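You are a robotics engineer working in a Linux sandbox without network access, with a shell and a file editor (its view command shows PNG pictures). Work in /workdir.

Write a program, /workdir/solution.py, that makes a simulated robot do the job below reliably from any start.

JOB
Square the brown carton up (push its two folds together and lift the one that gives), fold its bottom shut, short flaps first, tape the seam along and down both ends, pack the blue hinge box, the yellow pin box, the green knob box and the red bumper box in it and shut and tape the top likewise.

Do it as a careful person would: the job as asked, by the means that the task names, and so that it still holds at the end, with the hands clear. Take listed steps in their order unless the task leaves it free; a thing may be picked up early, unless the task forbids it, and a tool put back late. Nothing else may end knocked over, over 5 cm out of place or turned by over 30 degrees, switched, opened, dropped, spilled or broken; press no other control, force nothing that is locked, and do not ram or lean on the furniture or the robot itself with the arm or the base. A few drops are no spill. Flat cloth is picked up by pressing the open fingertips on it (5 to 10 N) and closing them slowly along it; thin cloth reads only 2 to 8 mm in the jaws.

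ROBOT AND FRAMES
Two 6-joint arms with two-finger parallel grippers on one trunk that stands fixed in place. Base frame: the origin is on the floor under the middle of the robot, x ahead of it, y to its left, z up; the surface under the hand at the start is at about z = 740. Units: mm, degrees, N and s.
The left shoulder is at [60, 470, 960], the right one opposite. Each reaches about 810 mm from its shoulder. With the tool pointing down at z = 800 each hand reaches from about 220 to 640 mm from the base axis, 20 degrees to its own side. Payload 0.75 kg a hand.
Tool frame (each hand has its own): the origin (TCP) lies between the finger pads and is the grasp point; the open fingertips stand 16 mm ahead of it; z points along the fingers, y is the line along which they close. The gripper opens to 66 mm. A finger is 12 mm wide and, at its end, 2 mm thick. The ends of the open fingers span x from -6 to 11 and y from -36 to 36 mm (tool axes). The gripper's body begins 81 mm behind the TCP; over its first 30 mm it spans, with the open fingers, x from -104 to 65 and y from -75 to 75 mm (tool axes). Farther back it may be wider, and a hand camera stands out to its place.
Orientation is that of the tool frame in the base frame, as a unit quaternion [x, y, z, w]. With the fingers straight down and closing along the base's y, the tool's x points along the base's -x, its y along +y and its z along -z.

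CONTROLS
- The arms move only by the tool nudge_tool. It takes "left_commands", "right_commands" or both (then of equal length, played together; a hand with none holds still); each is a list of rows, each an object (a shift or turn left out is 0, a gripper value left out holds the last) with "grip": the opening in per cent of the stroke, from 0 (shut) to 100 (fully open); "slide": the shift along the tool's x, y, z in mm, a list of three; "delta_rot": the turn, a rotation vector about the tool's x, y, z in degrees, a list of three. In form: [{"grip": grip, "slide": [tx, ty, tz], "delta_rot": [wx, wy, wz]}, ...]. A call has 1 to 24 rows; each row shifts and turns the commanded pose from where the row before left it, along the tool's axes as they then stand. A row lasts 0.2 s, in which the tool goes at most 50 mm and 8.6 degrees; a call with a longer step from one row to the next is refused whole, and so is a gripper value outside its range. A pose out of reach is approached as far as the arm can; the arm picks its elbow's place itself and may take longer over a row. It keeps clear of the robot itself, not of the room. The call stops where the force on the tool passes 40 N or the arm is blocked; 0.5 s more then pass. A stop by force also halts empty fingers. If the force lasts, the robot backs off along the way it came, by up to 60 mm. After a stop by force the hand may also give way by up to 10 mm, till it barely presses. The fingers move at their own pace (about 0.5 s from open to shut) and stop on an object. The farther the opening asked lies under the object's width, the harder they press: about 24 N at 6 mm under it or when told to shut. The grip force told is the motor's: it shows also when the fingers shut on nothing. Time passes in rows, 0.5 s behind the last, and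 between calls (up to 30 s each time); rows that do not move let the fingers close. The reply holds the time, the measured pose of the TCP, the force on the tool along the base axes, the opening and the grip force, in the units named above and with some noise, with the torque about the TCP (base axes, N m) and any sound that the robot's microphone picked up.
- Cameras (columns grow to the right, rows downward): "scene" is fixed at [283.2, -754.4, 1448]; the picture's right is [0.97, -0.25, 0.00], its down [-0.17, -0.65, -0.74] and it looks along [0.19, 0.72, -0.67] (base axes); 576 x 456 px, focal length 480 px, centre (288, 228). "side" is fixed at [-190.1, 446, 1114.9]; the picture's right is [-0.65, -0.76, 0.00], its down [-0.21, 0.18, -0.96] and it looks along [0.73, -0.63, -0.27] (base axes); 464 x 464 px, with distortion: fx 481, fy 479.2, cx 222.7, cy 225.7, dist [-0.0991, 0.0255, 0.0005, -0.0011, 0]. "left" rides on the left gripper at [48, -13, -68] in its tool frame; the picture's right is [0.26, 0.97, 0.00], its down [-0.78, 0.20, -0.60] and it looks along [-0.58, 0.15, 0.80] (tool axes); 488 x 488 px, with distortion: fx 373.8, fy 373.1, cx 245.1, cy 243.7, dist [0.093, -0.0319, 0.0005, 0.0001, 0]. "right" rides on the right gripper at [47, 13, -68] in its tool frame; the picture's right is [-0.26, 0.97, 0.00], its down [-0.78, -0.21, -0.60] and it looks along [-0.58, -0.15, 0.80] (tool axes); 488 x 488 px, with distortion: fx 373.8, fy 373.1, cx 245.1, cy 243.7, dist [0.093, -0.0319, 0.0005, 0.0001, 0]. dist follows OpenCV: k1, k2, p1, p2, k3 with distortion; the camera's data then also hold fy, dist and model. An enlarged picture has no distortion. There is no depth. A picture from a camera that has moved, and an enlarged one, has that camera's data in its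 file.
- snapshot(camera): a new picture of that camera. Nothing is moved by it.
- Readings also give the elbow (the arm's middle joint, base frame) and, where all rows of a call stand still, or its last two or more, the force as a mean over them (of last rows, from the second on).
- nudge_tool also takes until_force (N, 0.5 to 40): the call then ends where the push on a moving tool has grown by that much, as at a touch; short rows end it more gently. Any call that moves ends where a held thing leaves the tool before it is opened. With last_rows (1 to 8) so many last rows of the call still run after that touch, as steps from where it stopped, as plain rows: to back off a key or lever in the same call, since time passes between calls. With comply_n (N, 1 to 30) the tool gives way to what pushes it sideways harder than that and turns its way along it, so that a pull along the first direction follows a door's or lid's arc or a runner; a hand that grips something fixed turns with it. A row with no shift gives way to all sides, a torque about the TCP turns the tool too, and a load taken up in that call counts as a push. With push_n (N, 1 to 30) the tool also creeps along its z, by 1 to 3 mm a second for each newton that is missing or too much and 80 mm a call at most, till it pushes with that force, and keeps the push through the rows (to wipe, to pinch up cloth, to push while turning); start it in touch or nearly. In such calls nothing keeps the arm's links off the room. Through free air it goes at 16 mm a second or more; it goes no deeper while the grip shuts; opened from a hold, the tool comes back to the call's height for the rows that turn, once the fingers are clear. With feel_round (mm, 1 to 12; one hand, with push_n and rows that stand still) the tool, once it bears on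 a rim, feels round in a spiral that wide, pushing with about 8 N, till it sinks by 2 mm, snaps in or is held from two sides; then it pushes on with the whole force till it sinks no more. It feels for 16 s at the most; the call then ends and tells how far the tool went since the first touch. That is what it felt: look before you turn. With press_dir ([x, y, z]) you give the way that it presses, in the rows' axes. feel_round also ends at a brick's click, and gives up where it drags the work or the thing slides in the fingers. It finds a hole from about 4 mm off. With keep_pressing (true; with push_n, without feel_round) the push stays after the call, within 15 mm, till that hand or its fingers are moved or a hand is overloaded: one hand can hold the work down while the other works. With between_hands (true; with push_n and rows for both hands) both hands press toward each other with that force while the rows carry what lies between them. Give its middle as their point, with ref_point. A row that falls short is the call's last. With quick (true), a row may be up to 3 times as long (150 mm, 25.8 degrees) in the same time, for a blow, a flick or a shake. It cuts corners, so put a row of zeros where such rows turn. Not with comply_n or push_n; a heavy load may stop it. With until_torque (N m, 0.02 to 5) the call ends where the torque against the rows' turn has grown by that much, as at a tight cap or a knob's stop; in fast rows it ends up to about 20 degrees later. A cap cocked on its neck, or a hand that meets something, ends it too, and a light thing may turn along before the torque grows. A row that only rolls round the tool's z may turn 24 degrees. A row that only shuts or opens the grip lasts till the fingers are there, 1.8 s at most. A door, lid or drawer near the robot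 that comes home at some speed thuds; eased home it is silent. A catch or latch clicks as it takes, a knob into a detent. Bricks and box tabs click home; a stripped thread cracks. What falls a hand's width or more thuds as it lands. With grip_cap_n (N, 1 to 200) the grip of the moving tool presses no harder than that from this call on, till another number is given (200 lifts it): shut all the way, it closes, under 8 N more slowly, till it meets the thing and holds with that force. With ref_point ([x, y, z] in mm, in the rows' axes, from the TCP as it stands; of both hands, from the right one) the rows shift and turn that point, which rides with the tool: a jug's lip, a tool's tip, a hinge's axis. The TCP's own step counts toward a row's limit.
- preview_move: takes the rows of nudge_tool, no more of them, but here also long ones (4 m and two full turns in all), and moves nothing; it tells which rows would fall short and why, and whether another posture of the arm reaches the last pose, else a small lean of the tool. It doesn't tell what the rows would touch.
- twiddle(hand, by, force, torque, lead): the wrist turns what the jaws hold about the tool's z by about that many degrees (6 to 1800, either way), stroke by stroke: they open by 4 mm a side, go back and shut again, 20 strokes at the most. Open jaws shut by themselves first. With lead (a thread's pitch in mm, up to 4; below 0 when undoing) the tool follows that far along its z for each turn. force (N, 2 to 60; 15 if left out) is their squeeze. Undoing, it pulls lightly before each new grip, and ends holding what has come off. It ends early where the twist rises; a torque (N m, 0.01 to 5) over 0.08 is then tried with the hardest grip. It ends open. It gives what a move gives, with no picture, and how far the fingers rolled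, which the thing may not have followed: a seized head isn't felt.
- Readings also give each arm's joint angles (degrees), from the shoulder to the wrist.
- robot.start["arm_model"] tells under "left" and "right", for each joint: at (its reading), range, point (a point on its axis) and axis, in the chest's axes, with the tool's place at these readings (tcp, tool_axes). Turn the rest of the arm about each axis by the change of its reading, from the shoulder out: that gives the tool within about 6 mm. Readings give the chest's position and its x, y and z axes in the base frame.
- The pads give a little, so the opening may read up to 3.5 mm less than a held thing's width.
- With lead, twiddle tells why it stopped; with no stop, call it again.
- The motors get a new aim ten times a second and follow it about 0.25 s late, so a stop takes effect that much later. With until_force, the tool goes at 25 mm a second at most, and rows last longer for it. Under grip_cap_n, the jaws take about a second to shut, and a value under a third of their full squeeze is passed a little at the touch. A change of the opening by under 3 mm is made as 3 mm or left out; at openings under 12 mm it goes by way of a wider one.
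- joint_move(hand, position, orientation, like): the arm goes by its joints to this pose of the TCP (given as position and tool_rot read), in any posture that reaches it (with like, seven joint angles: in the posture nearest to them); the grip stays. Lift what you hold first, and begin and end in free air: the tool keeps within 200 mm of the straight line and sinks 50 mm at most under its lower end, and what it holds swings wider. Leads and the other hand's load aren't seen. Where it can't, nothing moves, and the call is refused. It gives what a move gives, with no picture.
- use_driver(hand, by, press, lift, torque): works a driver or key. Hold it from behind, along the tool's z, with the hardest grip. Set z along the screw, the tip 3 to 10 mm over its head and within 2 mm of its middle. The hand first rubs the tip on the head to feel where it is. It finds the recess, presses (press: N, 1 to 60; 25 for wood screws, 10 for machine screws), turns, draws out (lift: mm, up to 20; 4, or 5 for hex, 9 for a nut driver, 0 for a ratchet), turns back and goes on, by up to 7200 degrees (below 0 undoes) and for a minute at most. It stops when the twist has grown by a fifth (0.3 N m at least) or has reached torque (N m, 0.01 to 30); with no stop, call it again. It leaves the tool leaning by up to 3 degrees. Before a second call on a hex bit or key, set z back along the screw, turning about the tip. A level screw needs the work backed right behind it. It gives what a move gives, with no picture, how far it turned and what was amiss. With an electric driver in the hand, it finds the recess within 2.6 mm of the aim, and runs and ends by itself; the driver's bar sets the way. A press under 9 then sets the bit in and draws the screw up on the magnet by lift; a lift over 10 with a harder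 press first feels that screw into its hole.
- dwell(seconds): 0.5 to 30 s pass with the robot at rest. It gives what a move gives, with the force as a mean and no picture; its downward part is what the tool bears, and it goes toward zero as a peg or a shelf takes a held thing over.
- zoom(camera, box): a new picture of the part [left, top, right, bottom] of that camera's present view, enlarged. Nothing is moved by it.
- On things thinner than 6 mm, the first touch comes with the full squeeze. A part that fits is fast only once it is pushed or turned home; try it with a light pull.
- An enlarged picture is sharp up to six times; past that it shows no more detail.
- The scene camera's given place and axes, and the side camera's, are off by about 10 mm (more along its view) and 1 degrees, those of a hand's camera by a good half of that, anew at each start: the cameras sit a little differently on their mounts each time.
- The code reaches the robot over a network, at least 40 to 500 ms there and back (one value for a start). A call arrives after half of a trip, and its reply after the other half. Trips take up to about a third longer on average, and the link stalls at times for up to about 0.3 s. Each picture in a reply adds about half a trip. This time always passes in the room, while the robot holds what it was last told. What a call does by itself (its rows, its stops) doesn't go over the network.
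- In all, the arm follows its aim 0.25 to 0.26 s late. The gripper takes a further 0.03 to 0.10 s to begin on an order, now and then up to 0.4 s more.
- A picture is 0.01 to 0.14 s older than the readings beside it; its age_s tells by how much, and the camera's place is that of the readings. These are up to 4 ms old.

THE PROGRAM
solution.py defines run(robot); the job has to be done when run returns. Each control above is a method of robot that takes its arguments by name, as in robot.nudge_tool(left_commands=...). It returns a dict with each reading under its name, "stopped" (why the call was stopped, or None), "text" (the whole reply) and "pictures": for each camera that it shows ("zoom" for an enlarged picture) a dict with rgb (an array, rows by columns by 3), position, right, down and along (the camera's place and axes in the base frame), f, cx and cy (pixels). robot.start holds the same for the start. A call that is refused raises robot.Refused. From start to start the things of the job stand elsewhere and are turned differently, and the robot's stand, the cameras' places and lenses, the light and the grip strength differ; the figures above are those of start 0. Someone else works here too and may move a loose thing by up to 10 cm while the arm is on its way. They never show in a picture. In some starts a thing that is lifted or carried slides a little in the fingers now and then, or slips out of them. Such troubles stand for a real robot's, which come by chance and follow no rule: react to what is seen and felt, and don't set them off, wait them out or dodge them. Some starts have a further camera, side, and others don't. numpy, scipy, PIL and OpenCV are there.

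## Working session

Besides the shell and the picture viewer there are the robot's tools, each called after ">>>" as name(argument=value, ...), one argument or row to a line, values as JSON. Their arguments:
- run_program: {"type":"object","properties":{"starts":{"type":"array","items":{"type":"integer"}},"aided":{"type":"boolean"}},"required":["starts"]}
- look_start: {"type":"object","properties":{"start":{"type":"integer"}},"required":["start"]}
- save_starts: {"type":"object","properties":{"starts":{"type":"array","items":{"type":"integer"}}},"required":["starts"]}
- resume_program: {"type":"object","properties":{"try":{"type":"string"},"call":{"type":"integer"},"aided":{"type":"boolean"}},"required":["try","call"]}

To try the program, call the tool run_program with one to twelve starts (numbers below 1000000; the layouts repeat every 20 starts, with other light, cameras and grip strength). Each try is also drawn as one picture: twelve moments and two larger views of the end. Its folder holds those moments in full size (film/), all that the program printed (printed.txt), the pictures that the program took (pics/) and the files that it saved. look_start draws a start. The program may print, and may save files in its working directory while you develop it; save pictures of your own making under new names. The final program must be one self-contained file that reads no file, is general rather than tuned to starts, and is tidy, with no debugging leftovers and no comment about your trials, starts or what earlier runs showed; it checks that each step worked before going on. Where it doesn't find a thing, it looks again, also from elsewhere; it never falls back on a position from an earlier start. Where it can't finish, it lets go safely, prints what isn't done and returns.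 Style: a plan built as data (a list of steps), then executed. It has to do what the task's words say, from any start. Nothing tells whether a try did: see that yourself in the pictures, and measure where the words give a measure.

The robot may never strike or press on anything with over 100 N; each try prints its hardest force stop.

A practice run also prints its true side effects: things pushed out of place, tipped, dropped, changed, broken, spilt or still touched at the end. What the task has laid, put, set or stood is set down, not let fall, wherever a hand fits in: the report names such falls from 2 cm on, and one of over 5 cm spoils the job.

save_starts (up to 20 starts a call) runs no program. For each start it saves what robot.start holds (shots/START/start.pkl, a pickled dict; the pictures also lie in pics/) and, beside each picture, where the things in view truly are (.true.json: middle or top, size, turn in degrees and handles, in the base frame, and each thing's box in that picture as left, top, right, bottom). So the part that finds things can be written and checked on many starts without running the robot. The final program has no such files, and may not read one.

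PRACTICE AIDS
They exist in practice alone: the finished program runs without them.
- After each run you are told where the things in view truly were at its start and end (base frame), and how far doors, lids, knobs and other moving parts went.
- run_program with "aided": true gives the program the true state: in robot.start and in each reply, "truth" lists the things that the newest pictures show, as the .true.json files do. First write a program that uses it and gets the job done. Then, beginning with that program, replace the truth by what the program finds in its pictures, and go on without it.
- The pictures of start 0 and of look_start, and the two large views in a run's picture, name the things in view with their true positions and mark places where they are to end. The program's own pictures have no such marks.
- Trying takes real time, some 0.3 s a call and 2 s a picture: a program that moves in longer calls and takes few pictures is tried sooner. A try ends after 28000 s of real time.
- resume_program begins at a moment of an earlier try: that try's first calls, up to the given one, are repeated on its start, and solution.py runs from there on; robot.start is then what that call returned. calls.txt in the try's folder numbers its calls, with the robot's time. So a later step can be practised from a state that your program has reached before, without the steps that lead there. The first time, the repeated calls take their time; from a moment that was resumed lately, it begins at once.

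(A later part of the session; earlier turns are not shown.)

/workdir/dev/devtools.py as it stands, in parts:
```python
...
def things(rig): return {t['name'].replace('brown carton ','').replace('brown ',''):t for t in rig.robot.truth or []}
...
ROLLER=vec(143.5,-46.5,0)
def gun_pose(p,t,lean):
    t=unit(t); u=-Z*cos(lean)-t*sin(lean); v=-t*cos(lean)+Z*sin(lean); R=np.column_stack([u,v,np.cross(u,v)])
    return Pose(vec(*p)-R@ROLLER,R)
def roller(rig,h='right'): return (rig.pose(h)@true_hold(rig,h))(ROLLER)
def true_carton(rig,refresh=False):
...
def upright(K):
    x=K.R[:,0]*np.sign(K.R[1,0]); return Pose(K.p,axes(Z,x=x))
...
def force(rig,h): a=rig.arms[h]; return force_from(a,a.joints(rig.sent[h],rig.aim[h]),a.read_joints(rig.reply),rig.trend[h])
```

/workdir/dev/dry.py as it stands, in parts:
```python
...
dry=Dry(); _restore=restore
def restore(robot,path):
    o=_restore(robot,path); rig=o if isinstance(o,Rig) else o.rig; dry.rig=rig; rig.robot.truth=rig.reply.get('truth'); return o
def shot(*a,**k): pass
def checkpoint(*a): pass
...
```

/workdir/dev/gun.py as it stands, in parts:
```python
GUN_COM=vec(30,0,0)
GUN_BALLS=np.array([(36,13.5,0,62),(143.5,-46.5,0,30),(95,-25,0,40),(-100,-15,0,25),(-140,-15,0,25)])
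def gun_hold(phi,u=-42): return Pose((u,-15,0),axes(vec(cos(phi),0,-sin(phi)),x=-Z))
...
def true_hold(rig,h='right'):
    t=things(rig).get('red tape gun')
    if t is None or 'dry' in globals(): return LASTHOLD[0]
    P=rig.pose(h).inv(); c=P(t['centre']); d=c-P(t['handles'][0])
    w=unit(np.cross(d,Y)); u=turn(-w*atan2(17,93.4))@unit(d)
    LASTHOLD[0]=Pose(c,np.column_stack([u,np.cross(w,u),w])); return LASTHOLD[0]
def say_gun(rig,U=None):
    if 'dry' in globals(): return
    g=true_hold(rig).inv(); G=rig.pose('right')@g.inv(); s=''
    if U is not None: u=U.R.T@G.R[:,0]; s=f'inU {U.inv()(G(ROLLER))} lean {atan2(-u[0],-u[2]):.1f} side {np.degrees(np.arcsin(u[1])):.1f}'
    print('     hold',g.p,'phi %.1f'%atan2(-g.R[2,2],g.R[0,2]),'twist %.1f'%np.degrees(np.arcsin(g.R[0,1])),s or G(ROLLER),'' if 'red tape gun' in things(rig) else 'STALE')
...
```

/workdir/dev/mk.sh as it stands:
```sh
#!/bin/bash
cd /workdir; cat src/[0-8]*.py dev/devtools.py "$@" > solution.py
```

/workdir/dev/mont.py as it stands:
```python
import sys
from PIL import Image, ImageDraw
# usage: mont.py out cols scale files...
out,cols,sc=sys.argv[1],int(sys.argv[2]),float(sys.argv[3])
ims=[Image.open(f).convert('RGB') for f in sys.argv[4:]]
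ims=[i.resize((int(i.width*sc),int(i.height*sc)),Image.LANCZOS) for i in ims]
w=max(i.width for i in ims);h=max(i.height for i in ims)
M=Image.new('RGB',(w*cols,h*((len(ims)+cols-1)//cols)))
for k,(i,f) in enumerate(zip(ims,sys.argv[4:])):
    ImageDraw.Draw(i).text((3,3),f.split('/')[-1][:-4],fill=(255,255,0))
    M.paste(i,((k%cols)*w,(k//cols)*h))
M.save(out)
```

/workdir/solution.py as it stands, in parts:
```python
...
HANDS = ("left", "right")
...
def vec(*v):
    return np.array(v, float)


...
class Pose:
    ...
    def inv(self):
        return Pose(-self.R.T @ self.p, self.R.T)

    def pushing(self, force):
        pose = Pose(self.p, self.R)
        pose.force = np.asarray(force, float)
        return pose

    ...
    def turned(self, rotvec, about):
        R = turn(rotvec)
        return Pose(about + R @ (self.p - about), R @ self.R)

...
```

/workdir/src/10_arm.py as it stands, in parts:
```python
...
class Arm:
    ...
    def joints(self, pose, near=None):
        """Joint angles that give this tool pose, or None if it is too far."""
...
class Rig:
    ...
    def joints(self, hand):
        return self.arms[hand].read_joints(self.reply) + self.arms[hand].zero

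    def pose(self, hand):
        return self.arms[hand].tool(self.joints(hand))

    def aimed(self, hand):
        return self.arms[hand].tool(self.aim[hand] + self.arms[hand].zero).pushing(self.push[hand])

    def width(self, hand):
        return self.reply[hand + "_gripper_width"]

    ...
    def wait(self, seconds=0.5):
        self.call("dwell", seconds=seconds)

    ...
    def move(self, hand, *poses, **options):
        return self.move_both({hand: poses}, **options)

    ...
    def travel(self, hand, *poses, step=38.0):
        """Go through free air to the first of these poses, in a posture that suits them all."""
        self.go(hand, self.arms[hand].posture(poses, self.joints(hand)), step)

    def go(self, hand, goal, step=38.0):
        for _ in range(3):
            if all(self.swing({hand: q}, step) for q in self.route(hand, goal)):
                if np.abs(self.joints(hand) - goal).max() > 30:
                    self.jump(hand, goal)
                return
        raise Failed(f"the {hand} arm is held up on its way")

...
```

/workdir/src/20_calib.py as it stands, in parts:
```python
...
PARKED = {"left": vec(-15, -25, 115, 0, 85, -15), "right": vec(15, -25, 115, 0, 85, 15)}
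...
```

>>> resume_program(
  try="038_start17",
  call=96,
  aided=true,
)

```text
start 17: the program ran to its end; ended at 235 s after 12 calls; force stops 0; side effects: spares carton back bottom is still touched; spares carton front bottom is still touched; spares gun is still touched; picture: runs/039_start17/film.png
truly, at the start (base frame, mm): brown carton middle [440.0, -150.0, 742.0], turned -90.0 degrees; blue hinge box middle [395.0, 180.0, 769.0], turned -90.0 degrees; brown carton inside top [395.0, -150.0, 828.0], turned -90.0 degrees; yellow pin box middle [395.0, 65.0, 764.0], turned -90.0 degrees; green knob box middle [485.0, 180.0, 769.0], turned -90.0 degrees; red bumper box middle [485.0, 65.0, 761.0], turned -90.0 degrees; spares board middle [440.0, 125.0, 744.0], turned -90.0 degrees; brown carton left bottom flap middle [350.0, -115.0, 749.0], turned to 0.0 degrees (shut 90.0, open 0.0); brown carton front bottom flap middle [346.0, -150.0, 742.0], turned to 0.0 degrees (shut 90.0, open 0.0); brown carton left wall middle [440.0, -115.0, 749.0], turned to 2.0 degrees (shut 90.0, open 0.0); brown carton back bottom flap middle [346.0, -320.0, 752.0], turned to 0.0 degrees (shut 90.0, open 0.0); brown carton back wall middle [440.0, -320.0, 752.0], turned to 178.0 degrees (shut 90.0, open 0.0); brown carton right bottom flap middle [350.0, -355.0, 745.0], turned to -0.0 degrees (shut 90.0, open 0.0); brown carton left top flap middle [530.0, -115.0, 749.0], turned to 0.0 degrees (shut 90.0, open 0.0); brown carton front top flap middle [534.0, -150.0, 742.0], turned to 0.0 degrees (shut 90.0, open 0.0); brown carton right wall middle [440.0, -355.0, 745.0], turned to 2.0 degrees (shut 90.0, open 0.0)
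truly, at the end (base frame, mm): brown carton middle [305.0, -172.0, 876.0], turned -89.0 degrees; blue hinge box middle [395.0, 180.0, 769.0], turned -90.0 degrees; brown carton inside top [392.0, -170.0, 921.0], turned -89.0 degrees; yellow pin box middle [395.0, 65.0, 764.0], turned -90.0 degrees; green knob box middle [485.0, 180.0, 769.0], turned -90.0 degrees; red bumper box middle [485.0, 65.0, 761.0], turned -90.0 degrees; brown carton left bottom flap middle [389.0, -94.0, 923.0], turned to 90.0 degrees (shut 90.0, open 0.0); brown carton front bottom flap middle [348.0, -171.0, 927.0], turned to 90.3 degrees (shut 90.0, open 0.0); red tape gun middle [404.0, -326.0, 1082.0], turned -102.0 degrees; brown carton back bottom flap middle [436.0, -174.0, 927.0], turned to 90.3 degrees (shut 90.0, open 0.0); brown carton left wall middle [389.0, -51.0, 876.0], turned to 88.3 degrees (shut 90.0, open 0.0); brown carton back wall middle [479.0, -173.0, 876.0], turned to 91.7 degrees (shut 90.0, open 0.0); brown carton right bottom flap middle [395.0, -251.0, 923.0], turned to 90.0 degrees (shut 90.0, open 0.0); brown carton left top flap middle [389.0, -51.0, 787.0], turned to 0.0 degrees (shut 90.0, open 0.0); brown carton front top flap middle [305.0, -172.0, 783.0], turned to -0.4 degrees (shut 90.0, open 0.0); brown carton right wall middle [395.0, -294.0, 876.0], turned to 88.3 degrees (shut 90.0, open 0.0)
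truly, parts that move: brown carton left bottom flap turns from 90 (shut) to 0 (open) degrees: 0 at the start, 0 to 90 on the way, 90 at the end; brown carton front bottom flap turns from 90 (shut) to 0 (open) degrees: 0 at the start, 0 to 90.3 on the way, 90.3 at the end; brown carton left wall turns from 90 (shut) to 0 (open) degrees: 2 at the start, 2 to 88.3 on the way, 88.3 at the end; brown carton back bottom flap turns from 90 (shut) to 0 (open) degrees: 0 at the start, 0 to 90.3 on the way, 90.3 at the end; brown carton back wall turns from 90 (shut) to 0 (open) degrees: 178 at the start, 91.7 to 178 on the way, 91.7 at the end; brown carton right bottom flap turns from 90 (shut) to 0 (open) degrees: -0 at the start, -0 to 90 on the way, 90 at the end; brown carton left top flap turns from 90 (shut) to 0 (open) degrees: 0 at the start, 0 to 0 on the way, 0 at the end; brown carton front top flap turns from 90 (shut) to 0 (open) degrees: 0 at the start, -1.8 to 0 on the way, -0.4 at the end
     hold [-48.7 -19.7   1.9] phi 69.1 twist -0.5 inU [-234.9   -4.1   -4.6] lean 10.0 side -0.8 
#97  L[382,-109,942] e[-1,-4,5] f[-1,3,-12] w66 R[396,-342,1068] e[1,0,-4] f[9,3,-1] w22 | carton [307,-172,876] y-89.0 t90 bb90 fb90 ft-2 lb90 rb90 rw88
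     hold [-49.6 -19.9   2.3] phi 69.0 twist -0.4 inU [-163.4    0.1   -2.8] lean 6.0 side 0.4 
#99  L[382,-109,942] e[-1,-4,5] f[-1,3,-12] w66 R[397,-317,1072] e[2,1,-1] f[8,7,1] w22 | carton [307,-172,876] y-89.0 t90 bb90 fb90 ft-2 lb90 rb90 rw88
     hold [-49.5 -20.2   3.1] phi 69.3 twist 1.5 inU [-141.3   -0.6    0.8] lean 6.8 side 0.9 
#101  L[382,-109,942] e[-1,-4,5] f[-1,3,-12] w66 R[396,-316,1096] e[2,1,-2] f[1,4,2] w22 | carton [307,-172,876] y-89.0 t90 bb90 bt1 fb90 ft-2 lb90 rb90
     hold [-49.7 -19.9   2.6] phi 68.6 twist 3.2 inU [-140.4   -2.    24.8] lean 6.8 side -0.3 
#102  L[382,-109,942] e[-1,-4,5] f[-1,3,-13] w66 R[396,-318,1125] e[1,-1,1] f[6,7,1] w22 | carton [307,-172,876] y-89.0 t90 bb90 bt1 fb90 ft-2 lb90 rb90
     hold [-49.8 -20.3   2.8] phi 68.8 twist 3.7 inU [-136.9   -1.1   53.7] lean 5.0 side 0.2 
#104  L[382,-109,942] e[-1,-4,5] f[-1,3,-12] w66 R[397,-342,1123] e[2,-3,-8] f[9,5,1] w22 | carton [306,-172,876] y-89.0 t90 bb90 fb90 lb90 rb90
     hold [-49.  -20.    2.3] phi 68.2 twist 3.1 inU [-132.5    0.4   56. ] lean -3.1 side 0.7 
   #105 heard rip
#105  L[382,-109,942] e[-1,-4,5] f[-1,3,-13] w66 R[401,-296,1126] e[7,-11,-4] f[2,7,-8] w26 | carton [305,-172,876] y-89.0 t90 bb90 fb90 lb90 rb90
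     hold [-48.2 -21.1   4. ] phi 70.8 twist 14.1 inU [-134.2   -1.6   56.3] lean 10.5 side 2.2 
     K [ 391.8 -172.5  876.3] yaw 91.3 Z [   0.     0.1 -100. ] th 88.3
['carton', 'blue hinge box', 'inside', 'yellow pin box', 'green knob box', 'red bumper box', 'left bottom flap', 'front bottom flap', 'red tape gun', 'back bottom flap', 'left wall', 'back wall', 'right bottom flap', 'left top flap', 'front top flap', 'right wall']
CHECKPOINT a 108
```

```bash
cd /workdir && python3 dev/mont.py tmp/a.png 4 0.9 runs/039_start17/s[0-3].png
```

```text
(no output)
```

View /workdir/tmp/a.png

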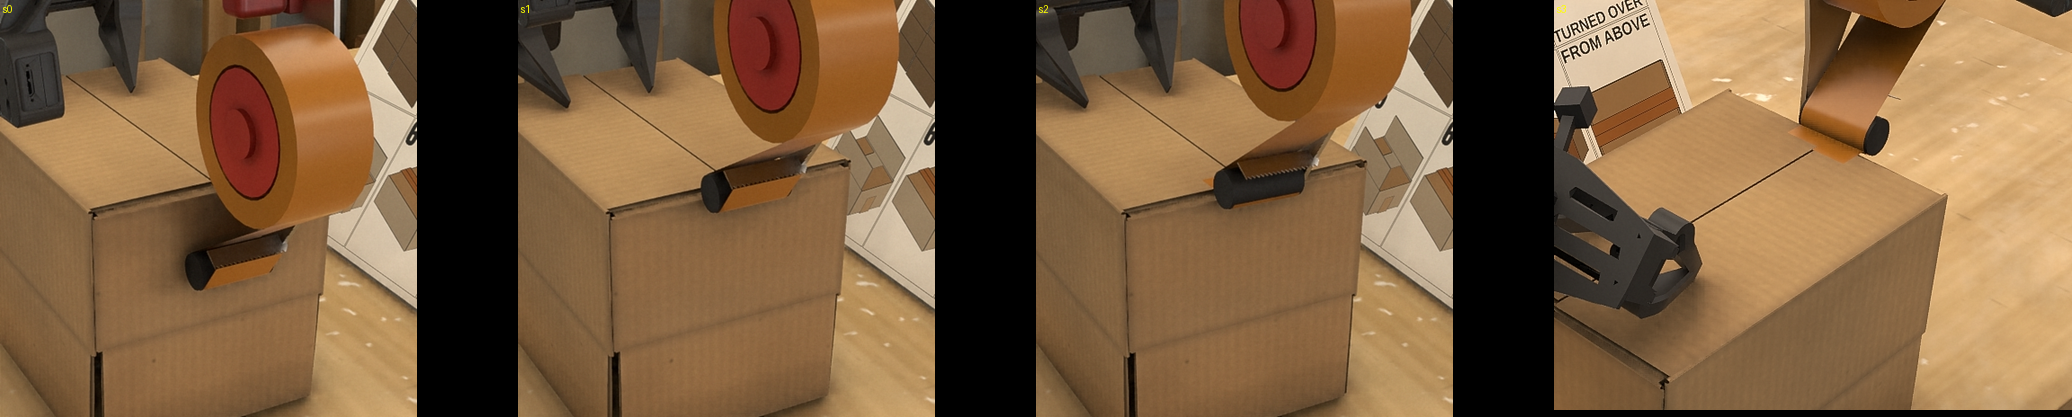

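```bash
cd /workdir && cat >> dev/gun.py <<'EOF'
def roll(rig,U,H,x,z,lean,F=(0,0),K=90.):
    rig.point['right']=H(ROLLER); f=U.R@vec(F[0],0,F[1])
    G=gun_pose(U(vec(x,0,52.4+z)),U.R[:,0],lean); T=G@H.inv()
    tq=(np.cross(G(ROLLER)-T.p,f)+np.cross(G(GUN_COM)-T.p,3.5*Z))@G.R[:,2]
    return T.turned(G.R[:,2]*tq/K,T.p).pushing(f)
def tell(rig,tag='',hands=('right',),U=None):
    T=things(rig); s=f'#{rig.robot.n} {tag}'
    for h in hands: s+=f" {h[0].upper()} e{(rig.pose(h).p-rig.aimed(h).p).round().astype(int).tolist()} f{np.round(force(rig,h)).astype(int).tolist()} w{rig.width(h):.1f}"
    if 'carton' in T: t=T['carton']; s+=f" | {[int(v) for v in t['centre']]} y{t.get('yaw')} t{t.get('tilt')}"
    s+=' '+' '.join(f"{''.join(w[0] for w in n.split()[:2])}{t['now']:.0f}" for n,t in sorted(T.items()) if 'now' in t and 'flap' in n and 5<abs(t['now']) and abs(t['now']-90)>0.6)
    if 'dry' in globals(): print(tag,*[f'{h[0]}{rig.joints(h).round().astype(int).tolist()} m{dry.low[h]:.0f} c{CL[h]:.0f}' for h in HANDS if dry.low[h]<99])
    else: print(s.replace(', ',','),end='' if U else '\n'); U and say_gun(rig,U)
EOF
sed -i 's/^def tell(rig,tag=.., *\*a,\*\*k):/def tell(rig,tag="",*a,**k):/' dev/dry.py
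cat dev/flaps.py dev/gun.py > dev/e26.py && cat >> dev/e26.py <<'EOF'
def run(robot):
    rig=restore(robot,'038_start17/a')
    U=upright(true_carton(rig)[0]); H=true_hold(rig); r=lambda *a:roll(rig,U,H,*a); L=-12
    rig.move('right',r(-160,-55,L),step=15); tell(rig,U=U)
    rig.move('right',r(-138,-55,L),r(-135.5,-55,L,(3,0)),step=5,swing=2); rig.wait(1); tell(rig,U=U)
    shot(rig,'side','s0',U(vec(-120,0,40)),130)
    rig.move('right',r(-135.5,-30,L,(3,0)),step=5); tell(rig,U=U)
    rig.move('right',r(-135.5,-5,L,(3,0)),step=5); tell(rig,U=U)
    shot(rig,'side','s1',U(vec(-120,0,40)),130)
    rig.move('right',r(-134,8,L,(1,0)),r(-128,14,L),r(-118,14,L),step=4,swing=2); tell(rig,U=U)
    rig.move('right',r(-112,12,L,(0,-8)),step=4); tell(rig,U=U)
    rig.move('right',r(-80,12,L,(0,-8)),step=8); tell(rig,U=U)
    rig.move('right',r(-50,12,L,(0,-8)),step=8); tell(rig,U=U)
    shot(rig,'side','s2',U(vec(-120,0,40)),130)
    shot(rig,'scene','s3',U(vec(-100,0,40)),130)
    checkpoint(rig,'a')
EOF
python3 dev/dry.py dev/e26.py | tail -3 && dev/mk.sh dev/e26.py
```

```text
 r[35,-32,134,-71,31,-94] m43 c41
 r[42,-28,131,-75,38,-88] m44 c29
 r[48,-24,128,-76,43,-84] m47 c18
```

>>> resume_program(
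  try="038_start17",
  call=96,
  aided=true,
)

```text
start 17: the program ran to its end; ended at 239 s after 14 calls; force stops 0; side effects: spares carton back bottom is still touched; spares carton front bottom is still touched; spares gun is still touched; picture: runs/040_start17/film.png
truly, at the start (base frame, mm): brown carton middle [440.0, -150.0, 742.0], turned -90.0 degrees; blue hinge box middle [395.0, 180.0, 769.0], turned -90.0 degrees; brown carton inside top [395.0, -150.0, 828.0], turned -90.0 degrees; yellow pin box middle [395.0, 65.0, 764.0], turned -90.0 degrees; green knob box middle [485.0, 180.0, 769.0], turned -90.0 degrees; red bumper box middle [485.0, 65.0, 761.0], turned -90.0 degrees; spares board middle [440.0, 125.0, 744.0], turned -90.0 degrees; brown carton left bottom flap middle [350.0, -115.0, 749.0], turned to 0.0 degrees (shut 90.0, open 0.0); brown carton front bottom flap middle [346.0, -150.0, 742.0], turned to 0.0 degrees (shut 90.0, open 0.0); brown carton left wall middle [440.0, -115.0, 749.0], turned to 2.0 degrees (shut 90.0, open 0.0); brown carton back bottom flap middle [346.0, -320.0, 752.0], turned to 0.0 degrees (shut 90.0, open 0.0); brown carton back wall middle [440.0, -320.0, 752.0], turned to 178.0 degrees (shut 90.0, open 0.0); brown carton right bottom flap middle [350.0, -355.0, 745.0], turned to -0.0 degrees (shut 90.0, open 0.0); brown carton left top flap middle [530.0, -115.0, 749.0], turned to 0.0 degrees (shut 90.0, open 0.0); brown carton front top flap middle [534.0, -150.0, 742.0], turned to 0.0 degrees (shut 90.0, open 0.0); brown carton right wall middle [440.0, -355.0, 745.0], turned to 2.0 degrees (shut 90.0, open 0.0)
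truly, at the end (base frame, mm): brown carton middle [306.0, -172.0, 876.0], turned -89.0 degrees; blue hinge box middle [395.0, 180.0, 769.0], turned -90.0 degrees; brown carton inside top [392.0, -170.0, 921.0], turned -89.0 degrees; yellow pin box middle [395.0, 65.0, 764.0], turned -90.0 degrees; green knob box middle [485.0, 180.0, 769.0], turned -90.0 degrees; red bumper box middle [485.0, 65.0, 761.0], turned -90.0 degrees; brown carton left bottom flap middle [390.0, -94.0, 923.0], turned to 90.0 degrees (shut 90.0, open 0.0); brown carton front bottom flap middle [349.0, -171.0, 927.0], turned to 90.3 degrees (shut 90.0, open 0.0); red tape gun middle [401.0, -302.0, 1072.0], turned 89.0 degrees; brown carton back bottom flap middle [436.0, -174.0, 927.0], turned to 90.3 degrees (shut 90.0, open 0.0); brown carton left wall middle [390.0, -51.0, 876.0], turned to 88.3 degrees (shut 90.0, open 0.0); brown carton back wall middle [479.0, -173.0, 876.0], turned to 91.7 degrees (shut 90.0, open 0.0); brown carton right bottom flap middle [395.0, -251.0, 923.0], turned to 90.0 degrees (shut 90.0, open 0.0); brown carton left top flap middle [390.0, -51.0, 787.0], turned to 0.0 degrees (shut 90.0, open 0.0); brown carton front top flap middle [305.0, -172.0, 783.0], turned to -0.8 degrees (shut 90.0, open 0.0); brown carton right wall middle [395.0, -294.0, 876.0], turned to 88.3 degrees (shut 90.0, open 0.0)
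truly, parts that move: brown carton left bottom flap turns from 90 (shut) to 0 (open) degrees: 0 at the start, 0 to 90 on the way, 90 at the end; brown carton front bottom flap turns from 90 (shut) to 0 (open) degrees: 0 at the start, 0 to 90.3 on the way, 90.3 at the end; brown carton left wall turns from 90 (shut) to 0 (open) degrees: 2 at the start, 2 to 88.3 on the way, 88.3 at the end; brown carton back bottom flap turns from 90 (shut) to 0 (open) degrees: 0 at the start, 0 to 90.3 on the way, 90.3 at the end; brown carton back wall turns from 90 (shut) to 0 (open) degrees: 178 at the start, 91.7 to 178 on the way, 91.7 at the end; brown carton right bottom flap turns from 90 (shut) to 0 (open) degrees: -0 at the start, -0 to 90 on the way, 90 at the end; brown carton left top flap turns from 90 (shut) to 0 (open) degrees: 0 at the start, 0 to 0 on the way, 0 at the end; brown carton front top flap turns from 90 (shut) to 0 (open) degrees: 0 at the start, -1.8 to 0 on the way, -0.8 at the end
#97  R e[1,0,0] f[22,5,6] w21.7 | [307,-172,876] y-89.0 t90      hold [-48.1 -19.7   2.1] phi 68.8 twist -0.1 inU [-161.3   -1.3   -2.7] lean -11.5 side -0.1 
#99  R e[2,0,-1] f[23,11,11] w23.1 | [306,-172,876] y-89.0 t90      hold [-49.2 -20.    2.2] phi 68.4 twist 6.7 inU [-139.8   -3.5   -5.4] lean -10.9 side -0.2 
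#101  R e[2,-1,-2] f[16,8,12] w23.3 | [306,-172,876] y-89.0 t90      hold [-49.3 -19.8   2. ] phi 68.3 twist 7.1 inU [-139.7   -2.8   18.6] lean -10.9 side -0.2 
#102  R e[2,0,-2] f[1,4,7] w23.3 | [306,-172,876] y-89.0 t90      hold [-50.2 -20.2   2.2] phi 69.1 twist 7.6 inU [-141.1   -0.6   41.8] lean -10.3 side 0.5 
#104  R e[4,0,-1] f[-1,1,7] w21.7 | [306,-172,876] y-89.0 t90      hold [-50.9 -19.5   1.7] phi 68.0 twist 0.3 inU [-123.2   -5.8   61.8] lean -10.3 side -0.7 
   #105 heard rip
#105  R e[4,1,2] f[4,2,-5] w22.6 | [306,-172,876] y-89.0 t90      hold [-50.  -19.8   2.2] phi 69.2 twist -4.1 inU [-122.4   -4.    61.6] lean -8.5 side 0.0 
   #106 heard rip
#106  R e[4,-2,2] f[-1,2,-4] w22.6 | [306,-172,876] y-89.0 t90      hold [-49.6 -20.3   2. ] phi 69.3 twist -4.2 inU [-93.4  -3.9  61.6] lean -8.5 side -0.0 
   #107 heard rip
#107  R e[4,-2,1] f[0,2,-6] w22.6 | [306,-172,876] y-89.0 t90      hold [-50.  -19.9   2.5] phi 69.5 twist -4.8 inU [-61.   -4.8  61.3] lean -9.1 side -0.0 
   #110 heard rip
CHECKPOINT a 110
```

```bash
cd /workdir && python3 dev/mont.py tmp/a.png 4 0.9 runs/040_start17/s[0-3].png
```

```text
(no output)
```

View /workdir/tmp/a.png

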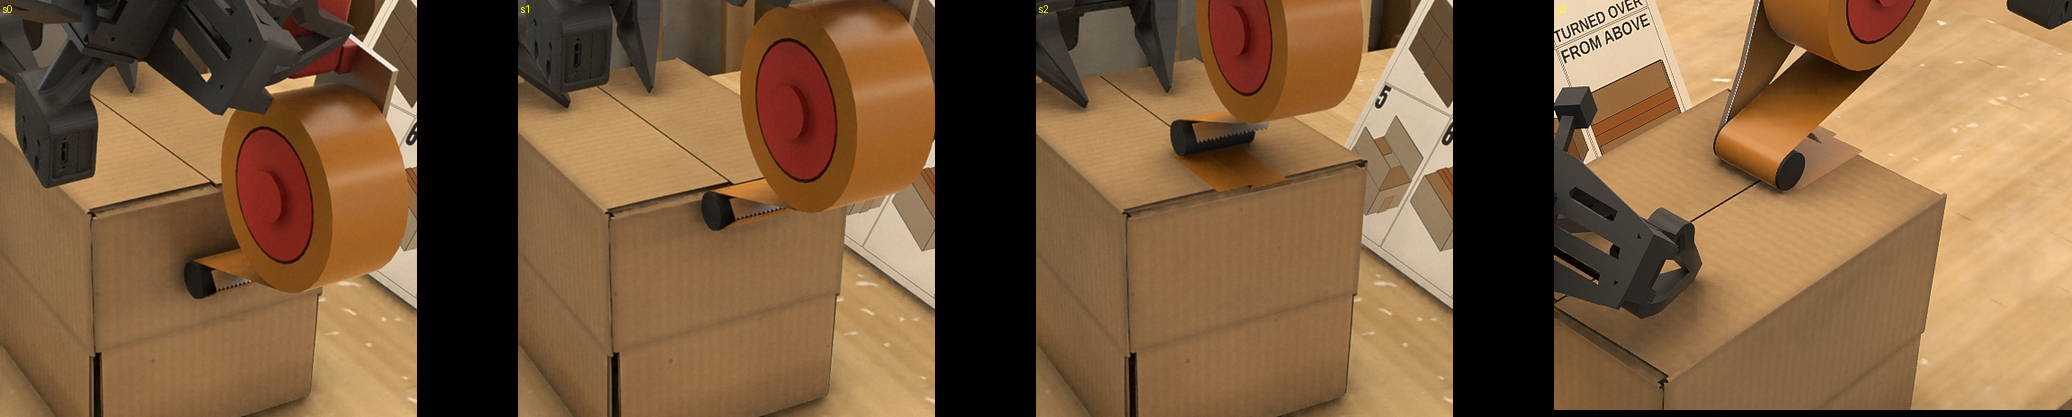

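```bash
cd /workdir
sed -i 's/^GUN_COM=/ROLLER=vec(141.5,-51,0)\nGUN_COM=/' dev/gun.py
cat dev/flaps.py dev/gun.py > dev/e27.py && cat >> dev/e27.py <<'EOF'
def run(robot):
    rig=restore(robot,'038_start17/a')
    U=upright(true_carton(rig)[0]); H=true_hold(rig); r=lambda *a:roll(rig,U,H,*a)
    for L,F in((-12,6),(-35,4),(-55,5),(-75,6)):
        P=[r(-165,-55,L),r(-138,-55,L),r(-135.5,-55,L,(F,0)),r(-135.5,-25,L,(F,0)),r(-135.5,-25,L),r(-165,-25,L)]
        rig.travel('right',*P)
        rig.move('right',*P[1:4],step=5,swing=2); tell(rig,f'{L} {F}',U=U)
        shot(rig,'side',f's{-L}',U(vec(-120,0,40)),130)
        heard=rig.reply.get('heard')
        rig.move('right',*P[4:],step=10,swing=4)
        if heard: break
    shot(rig,'side','s99',U(vec(-120,0,40)),130)
EOF
python3 dev/dry.py dev/e27.py | tail -4 && dev/mk.sh dev/e27.py
```

```text
-12 6 r[21,-34,144,-98,11,-54] m29 c38
-35 4 r[-8,-29,153,-54,-28,-93] m21 c41
-55 5 r[-25,-9,157,-54,-59,-91] m20 c45
-75 6 r[-32,18,156,-53,-82,-96] m17 c32
```

>>> resume_program(
  try="038_start17",
  call=96,
  aided=true,
)

```text
start 17: the program ran to its end; ended at 228 s after 5 calls; force stops 0; side effects: spares carton back bottom is still touched; spares carton front bottom is still touched; spares gun is still touched; picture: runs/041_start17/film.png
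truly, at the start (base frame, mm): brown carton middle [440.0, -150.0, 742.0], turned -90.0 degrees; blue hinge box middle [395.0, 180.0, 769.0], turned -90.0 degrees; brown carton inside top [395.0, -150.0, 828.0], turned -90.0 degrees; yellow pin box middle [395.0, 65.0, 764.0], turned -90.0 degrees; green knob box middle [485.0, 180.0, 769.0], turned -90.0 degrees; red bumper box middle [485.0, 65.0, 761.0], turned -90.0 degrees; spares board middle [440.0, 125.0, 744.0], turned -90.0 degrees; brown carton left bottom flap middle [350.0, -115.0, 749.0], turned to 0.0 degrees (shut 90.0, open 0.0); brown carton front bottom flap middle [346.0, -150.0, 742.0], turned to 0.0 degrees (shut 90.0, open 0.0); brown carton left wall middle [440.0, -115.0, 749.0], turned to 2.0 degrees (shut 90.0, open 0.0); brown carton back bottom flap middle [346.0, -320.0, 752.0], turned to 0.0 degrees (shut 90.0, open 0.0); brown carton back wall middle [440.0, -320.0, 752.0], turned to 178.0 degrees (shut 90.0, open 0.0); brown carton right bottom flap middle [350.0, -355.0, 745.0], turned to -0.0 degrees (shut 90.0, open 0.0); brown carton left top flap middle [530.0, -115.0, 749.0], turned to 0.0 degrees (shut 90.0, open 0.0); brown carton front top flap middle [534.0, -150.0, 742.0], turned to 0.0 degrees (shut 90.0, open 0.0); brown carton right wall middle [440.0, -355.0, 745.0], turned to 2.0 degrees (shut 90.0, open 0.0)
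truly, at the end (base frame, mm): brown carton middle [306.0, -172.0, 876.0], turned -89.0 degrees; blue hinge box middle [395.0, 180.0, 769.0], turned -90.0 degrees; brown carton inside top [392.0, -170.0, 921.0], turned -89.0 degrees; yellow pin box middle [395.0, 65.0, 764.0], turned -90.0 degrees; green knob box middle [485.0, 180.0, 769.0], turned -90.0 degrees; red bumper box middle [485.0, 65.0, 761.0], turned -90.0 degrees; brown carton left bottom flap middle [389.0, -94.0, 923.0], turned to 90.0 degrees (shut 90.0, open 0.0); brown carton front bottom flap middle [349.0, -171.0, 927.0], turned to 90.3 degrees (shut 90.0, open 0.0); red tape gun middle [401.0, -416.0, 1026.0], turned 84.0 degrees; brown carton back bottom flap middle [436.0, -174.0, 927.0], turned to 90.3 degrees (shut 90.0, open 0.0); brown carton left wall middle [390.0, -51.0, 876.0], turned to 88.3 degrees (shut 90.0, open 0.0); brown carton back wall middle [479.0, -173.0, 876.0], turned to 91.7 degrees (shut 90.0, open 0.0); brown carton right bottom flap middle [395.0, -251.0, 923.0], turned to 90.0 degrees (shut 90.0, open 0.0); brown carton left top flap middle [390.0, -51.0, 787.0], turned to 0.0 degrees (shut 90.0, open 0.0); brown carton front top flap middle [305.0, -172.0, 783.0], turned to -0.8 degrees (shut 90.0, open 0.0); brown carton back top flap middle [479.0, -173.0, 783.0], turned to 0.3 degrees (shut 90.0, open 0.0)
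truly, parts that move: brown carton left bottom flap turns from 90 (shut) to 0 (open) degrees: 0 at the start, 0 to 90 on the way, 90 at the end; brown carton front bottom flap turns from 90 (shut) to 0 (open) degrees: 0 at the start, 0 to 90.3 on the way, 90.3 at the end; brown carton left wall turns from 90 (shut) to 0 (open) degrees: 2 at the start, 2 to 88.3 on the way, 88.3 at the end; brown carton back bottom flap turns from 90 (shut) to 0 (open) degrees: 0 at the start, 0 to 90.3 on the way, 90.3 at the end; brown carton back wall turns from 90 (shut) to 0 (open) degrees: 178 at the start, 91.7 to 178 on the way, 91.7 at the end; brown carton right bottom flap turns from 90 (shut) to 0 (open) degrees: -0 at the start, -0 to 90 on the way, 90 at the end; brown carton left top flap turns from 90 (shut) to 0 (open) degrees: 0 at the start, 0 to 0 on the way, 0 at the end; brown carton front top flap turns from 90 (shut) to 0 (open) degrees: 0 at the start, -1.8 to 0 on the way, -0.8 at the end
   #98 heard rip
#98 -12 6 R e[0,3,0] f[13,7,19] w25.7 | [306,-172,876] y-89.0 t90      hold [-51.4 -20.6   2.5] phi 69.3 twist 14.9 inU [-136.6    0.2   23.4] lean -10.9 side 0.5
```

```bash
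cd /workdir && python3 dev/mont.py tmp/a.png 5 0.8 runs/041_start17/s[0-9]*.png
```

```text
(no output)
```

View /workdir/tmp/a.png

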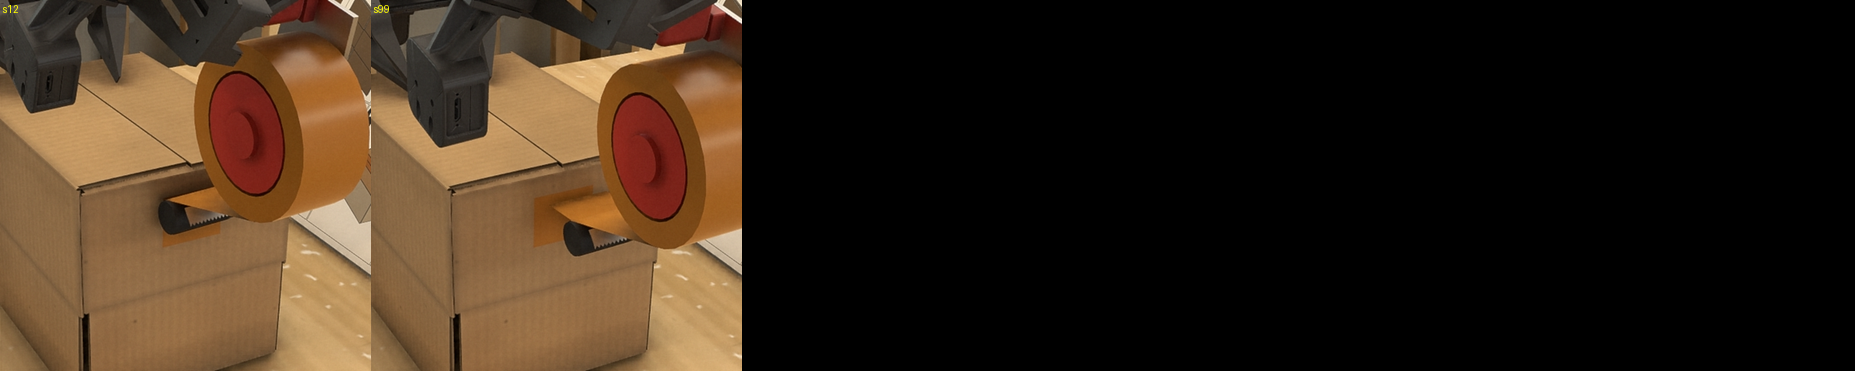

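```bash
cd /workdir
cat dev/flaps.py dev/gun.py > dev/e28.py && cat >> dev/e28.py <<'EOF'
def run(robot):
    rig=restore(robot,'040_start17/a')
    U=upright(true_carton(rig)[0]); H=true_hold(rig); H=H.turned(H.R[:,2]*0,np.zeros(3))
    H=gun_hold(69.3,-49.5); H=(H+vec(0,-5,2)).inv(); r=lambda *a:roll(rig,U,H,*a); L=-14
    A=rig.aimed('left'); rig.move('left',A+Z*15,A+Z*60+Y*120); tell(rig,U=U)
    rig.go('left',PARKED['left'])
    for x in (0,60,112):
        rig.move('right',r(x,12,L,(2,-9)),step=8); tell(rig,x,U=U)
    U=upright(true_carton(rig)[0])
    shot(rig,'scene','s0',U(vec(60,0,40)),150)
    checkpoint(rig,'a')
    for i,(x,z) in enumerate(((135,14),(175,5),(178,-30),(178,-55),(178,-80))):
        rig.move('right',r(x,z,L),step=6); tell(rig,x,U=U)
        if i: shot(rig,'scene',f's{i}',U(vec(120,0,20)),130)
    rig.move('right',r(220,-60,L),r(220,40,L),step=10); tell(rig,x,U=U)
    shot(rig,'scene','s5',U(vec(120,0,20)),130)
    checkpoint(rig,'b')
EOF
python3 dev/dry.py dev/e28.py | tail -6 && dev/mk.sh dev/e28.py
```

```text
   #119 heard rip
178 r[69,13,100,-80,58,-60] m57 c18
   #120 heard rip
178 r[69,15,102,-83,58,-55] m55 c18
   #121 heard rip
178 r[71,17,76,-69,66,-81] m49 c18
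```

>>> resume_program(
  try="040_start17",
  call=110,
  aided=true,
)

```text
start 17: the program ran to its end; ended at 270 s after 19 calls; force stops 0; side effects: spares gun is still touched; picture: runs/042_start17/film.png
truly, at the start (base frame, mm): brown carton middle [440.0, -150.0, 742.0], turned -90.0 degrees; blue hinge box middle [395.0, 180.0, 769.0], turned -90.0 degrees; brown carton inside top [395.0, -150.0, 828.0], turned -90.0 degrees; yellow pin box middle [395.0, 65.0, 764.0], turned -90.0 degrees; green knob box middle [485.0, 180.0, 769.0], turned -90.0 degrees; red bumper box middle [485.0, 65.0, 761.0], turned -90.0 degrees; spares board middle [440.0, 125.0, 744.0], turned -90.0 degrees; brown carton left bottom flap middle [350.0, -115.0, 749.0], turned to 0.0 degrees (shut 90.0, open 0.0); brown carton front bottom flap middle [346.0, -150.0, 742.0], turned to 0.0 degrees (shut 90.0, open 0.0); brown carton left wall middle [440.0, -115.0, 749.0], turned to 2.0 degrees (shut 90.0, open 0.0); brown carton back bottom flap middle [346.0, -320.0, 752.0], turned to 0.0 degrees (shut 90.0, open 0.0); brown carton back wall middle [440.0, -320.0, 752.0], turned to 178.0 degrees (shut 90.0, open 0.0); brown carton right bottom flap middle [350.0, -355.0, 745.0], turned to -0.0 degrees (shut 90.0, open 0.0); brown carton left top flap middle [530.0, -115.0, 749.0], turned to 0.0 degrees (shut 90.0, open 0.0); brown carton front top flap middle [534.0, -150.0, 742.0], turned to 0.0 degrees (shut 90.0, open 0.0); brown carton right wall middle [440.0, -355.0, 745.0], turned to 2.0 degrees (shut 90.0, open 0.0)
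truly, at the end (base frame, mm): brown carton middle [302.0, -175.0, 876.0], turned -88.0 degrees; blue hinge box middle [395.0, 180.0, 769.0], turned -90.0 degrees; brown carton inside top [388.0, -173.0, 921.0], turned -88.0 degrees; yellow pin box middle [395.0, 65.0, 764.0], turned -90.0 degrees; green knob box middle [485.0, 180.0, 769.0], turned -90.0 degrees; red bumper box middle [485.0, 65.0, 761.0], turned -90.0 degrees; red tape gun middle [386.0, -37.0, 1094.0], turned 117.0 degrees; brown carton left bottom flap middle [385.0, -97.0, 923.0], turned to 90.0 degrees (shut 90.0, open 0.0); brown carton front bottom flap middle [345.0, -174.0, 927.0], turned to 90.3 degrees (shut 90.0, open 0.0); brown carton back bottom flap middle [432.0, -176.0, 927.0], turned to 90.3 degrees (shut 90.0, open 0.0); brown carton left wall middle [385.0, -53.0, 876.0], turned to 88.3 degrees (shut 90.0, open 0.0); brown carton right bottom flap middle [392.0, -254.0, 923.0], turned to 90.0 degrees (shut 90.0, open 0.0); brown carton back wall middle [475.0, -175.0, 876.0], turned to 91.7 degrees (shut 90.0, open 0.0); brown carton left top flap middle [385.0, -53.0, 787.0], turned to 0.0 degrees (shut 90.0, open 0.0); brown carton right wall middle [392.0, -297.0, 876.0], turned to 88.3 degrees (shut 90.0, open 0.0); brown carton front top flap middle [303.0, -175.0, 783.0], turned to 1.7 degrees (shut 90.0, open 0.0)
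truly, parts that move: brown carton left bottom flap turns from 90 (shut) to 0 (open) degrees: 0 at the start, 0 to 90 on the way, 90 at the end; brown carton front bottom flap turns from 90 (shut) to 0 (open) degrees: 0 at the start, 0 to 90.3 on the way, 90.3 at the end; brown carton left wall turns from 90 (shut) to 0 (open) degrees: 2 at the start, 2 to 88.3 on the way, 88.3 at the end; brown carton back bottom flap turns from 90 (shut) to 0 (open) degrees: 0 at the start, 0 to 90.3 on the way, 90.3 at the end; brown carton back wall turns from 90 (shut) to 0 (open) degrees: 178 at the start, 91.7 to 178 on the way, 91.7 at the end; brown carton right bottom flap turns from 90 (shut) to 0 (open) degrees: -0 at the start, -0 to 90 on the way, 90 at the end; brown carton left top flap turns from 90 (shut) to 0 (open) degrees: 0 at the start, 0 to 0 on the way, 0 at the end; brown carton front top flap turns from 90 (shut) to 0 (open) degrees: 0 at the start, -1.8 to 1.7 on the way, 1.7 at the end
#111  R e[4,-1,1] f[1,2,-7] w22.6 | [306,-172,876] y-89.0 t90      hold [-50.2 -20.1   2.7] phi 68.9 twist -4.1 inU [-58.3  -8.5  63.2] lean -8.5 side -0.6 
   #113 heard rip
#113 0 R e[1,3,-1] f[-4,-1,-2] w22.6 | [306,-172,876] y-89.0 t90      hold [-50.1 -20.5   3.1] phi 69.0 twist -4.6 inU [ 4.3 -2.6 63.5] lean -14.5 side -0.0 
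   #114 heard rip, rip
#114 60 R e[1,3,-2] f[-2,1,-3] w22.7 | [306,-172,876] y-89.0 t90      hold [-48.8 -19.9   4. ] phi 69.5 twist -5.2 inU [66.8 -1.8 64.5] lean -15.2 side 0.5 
   #115 heard rip
#115 112 R e[0,3,-3] f[0,2,-3] w22.7 | [305,-172,877] y-89.0 t90      hold [-48.4 -20.3   4.5] phi 69.9 twist -5.6 inU [120.1   1.5  64.4] lean -15.8 side 1.1 
CHECKPOINT a 117
#118 135 R e[1,0,-1] f[3,3,4] w21.8 | [305,-174,876] y-89.0 t90      hold [-49.5 -20.2   4.4] phi 67.7 twist -1.6 inU [138.1  -8.4  67.1] lean -15.1 side -1.4 
#119 175 R e[2,0,0] f[1,2,4] w21.8 | [305,-174,876] y-89.0 t90      hold [-49.7 -20.5   5.2] phi 67.9 twist -1.1 inU [175.8 -10.   58.2] lean -14.5 side -1.4 
#121 178 R e[2,1,3] f[-1,0,4] w21.8 | [305,-174,876] y-89.0 t90      hold [-49.7 -19.8   4.4] phi 68.1 twist -0.9 inU [182.1  -9.   27.1] lean -15.1 side -1.3 
#123 178 R e[2,3,25] f[1,1,-6] w21.9 | [305,-174,876] y-89.0 t90      hold [-48.3 -19.2   4.1] phi 71.6 twist -1.1 inU [190.2  -3.9  27.9] lean -17.0 side 0.0 
#125 178 R e[4,5,47] f[2,2,-16] w21.9 | [305,-174,876] y-89.0 t90      hold [-46.9 -19.2   4.1] phi 75.8 twist -1.4 inU [197.9   1.8  29. ] lean -18.8 side 2.0 
   #127 heard snap
#127 178 R e[0,1,-4] f[-1,-2,4] w21.7 | [302,-175,876] y-88.0 t90      hold [-46.  -20.6   5.2] phi 75.7 twist -0.5 inU [217.8  19.3  91.8] lean -13.6 side 6.7 
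CHECKPOINT b 129
```

```bash
cd /workdir && python3 dev/mont.py tmp/a.png 3 0.9 runs/042_start17/s[0-9]*.png
```

```text
(no output)
```

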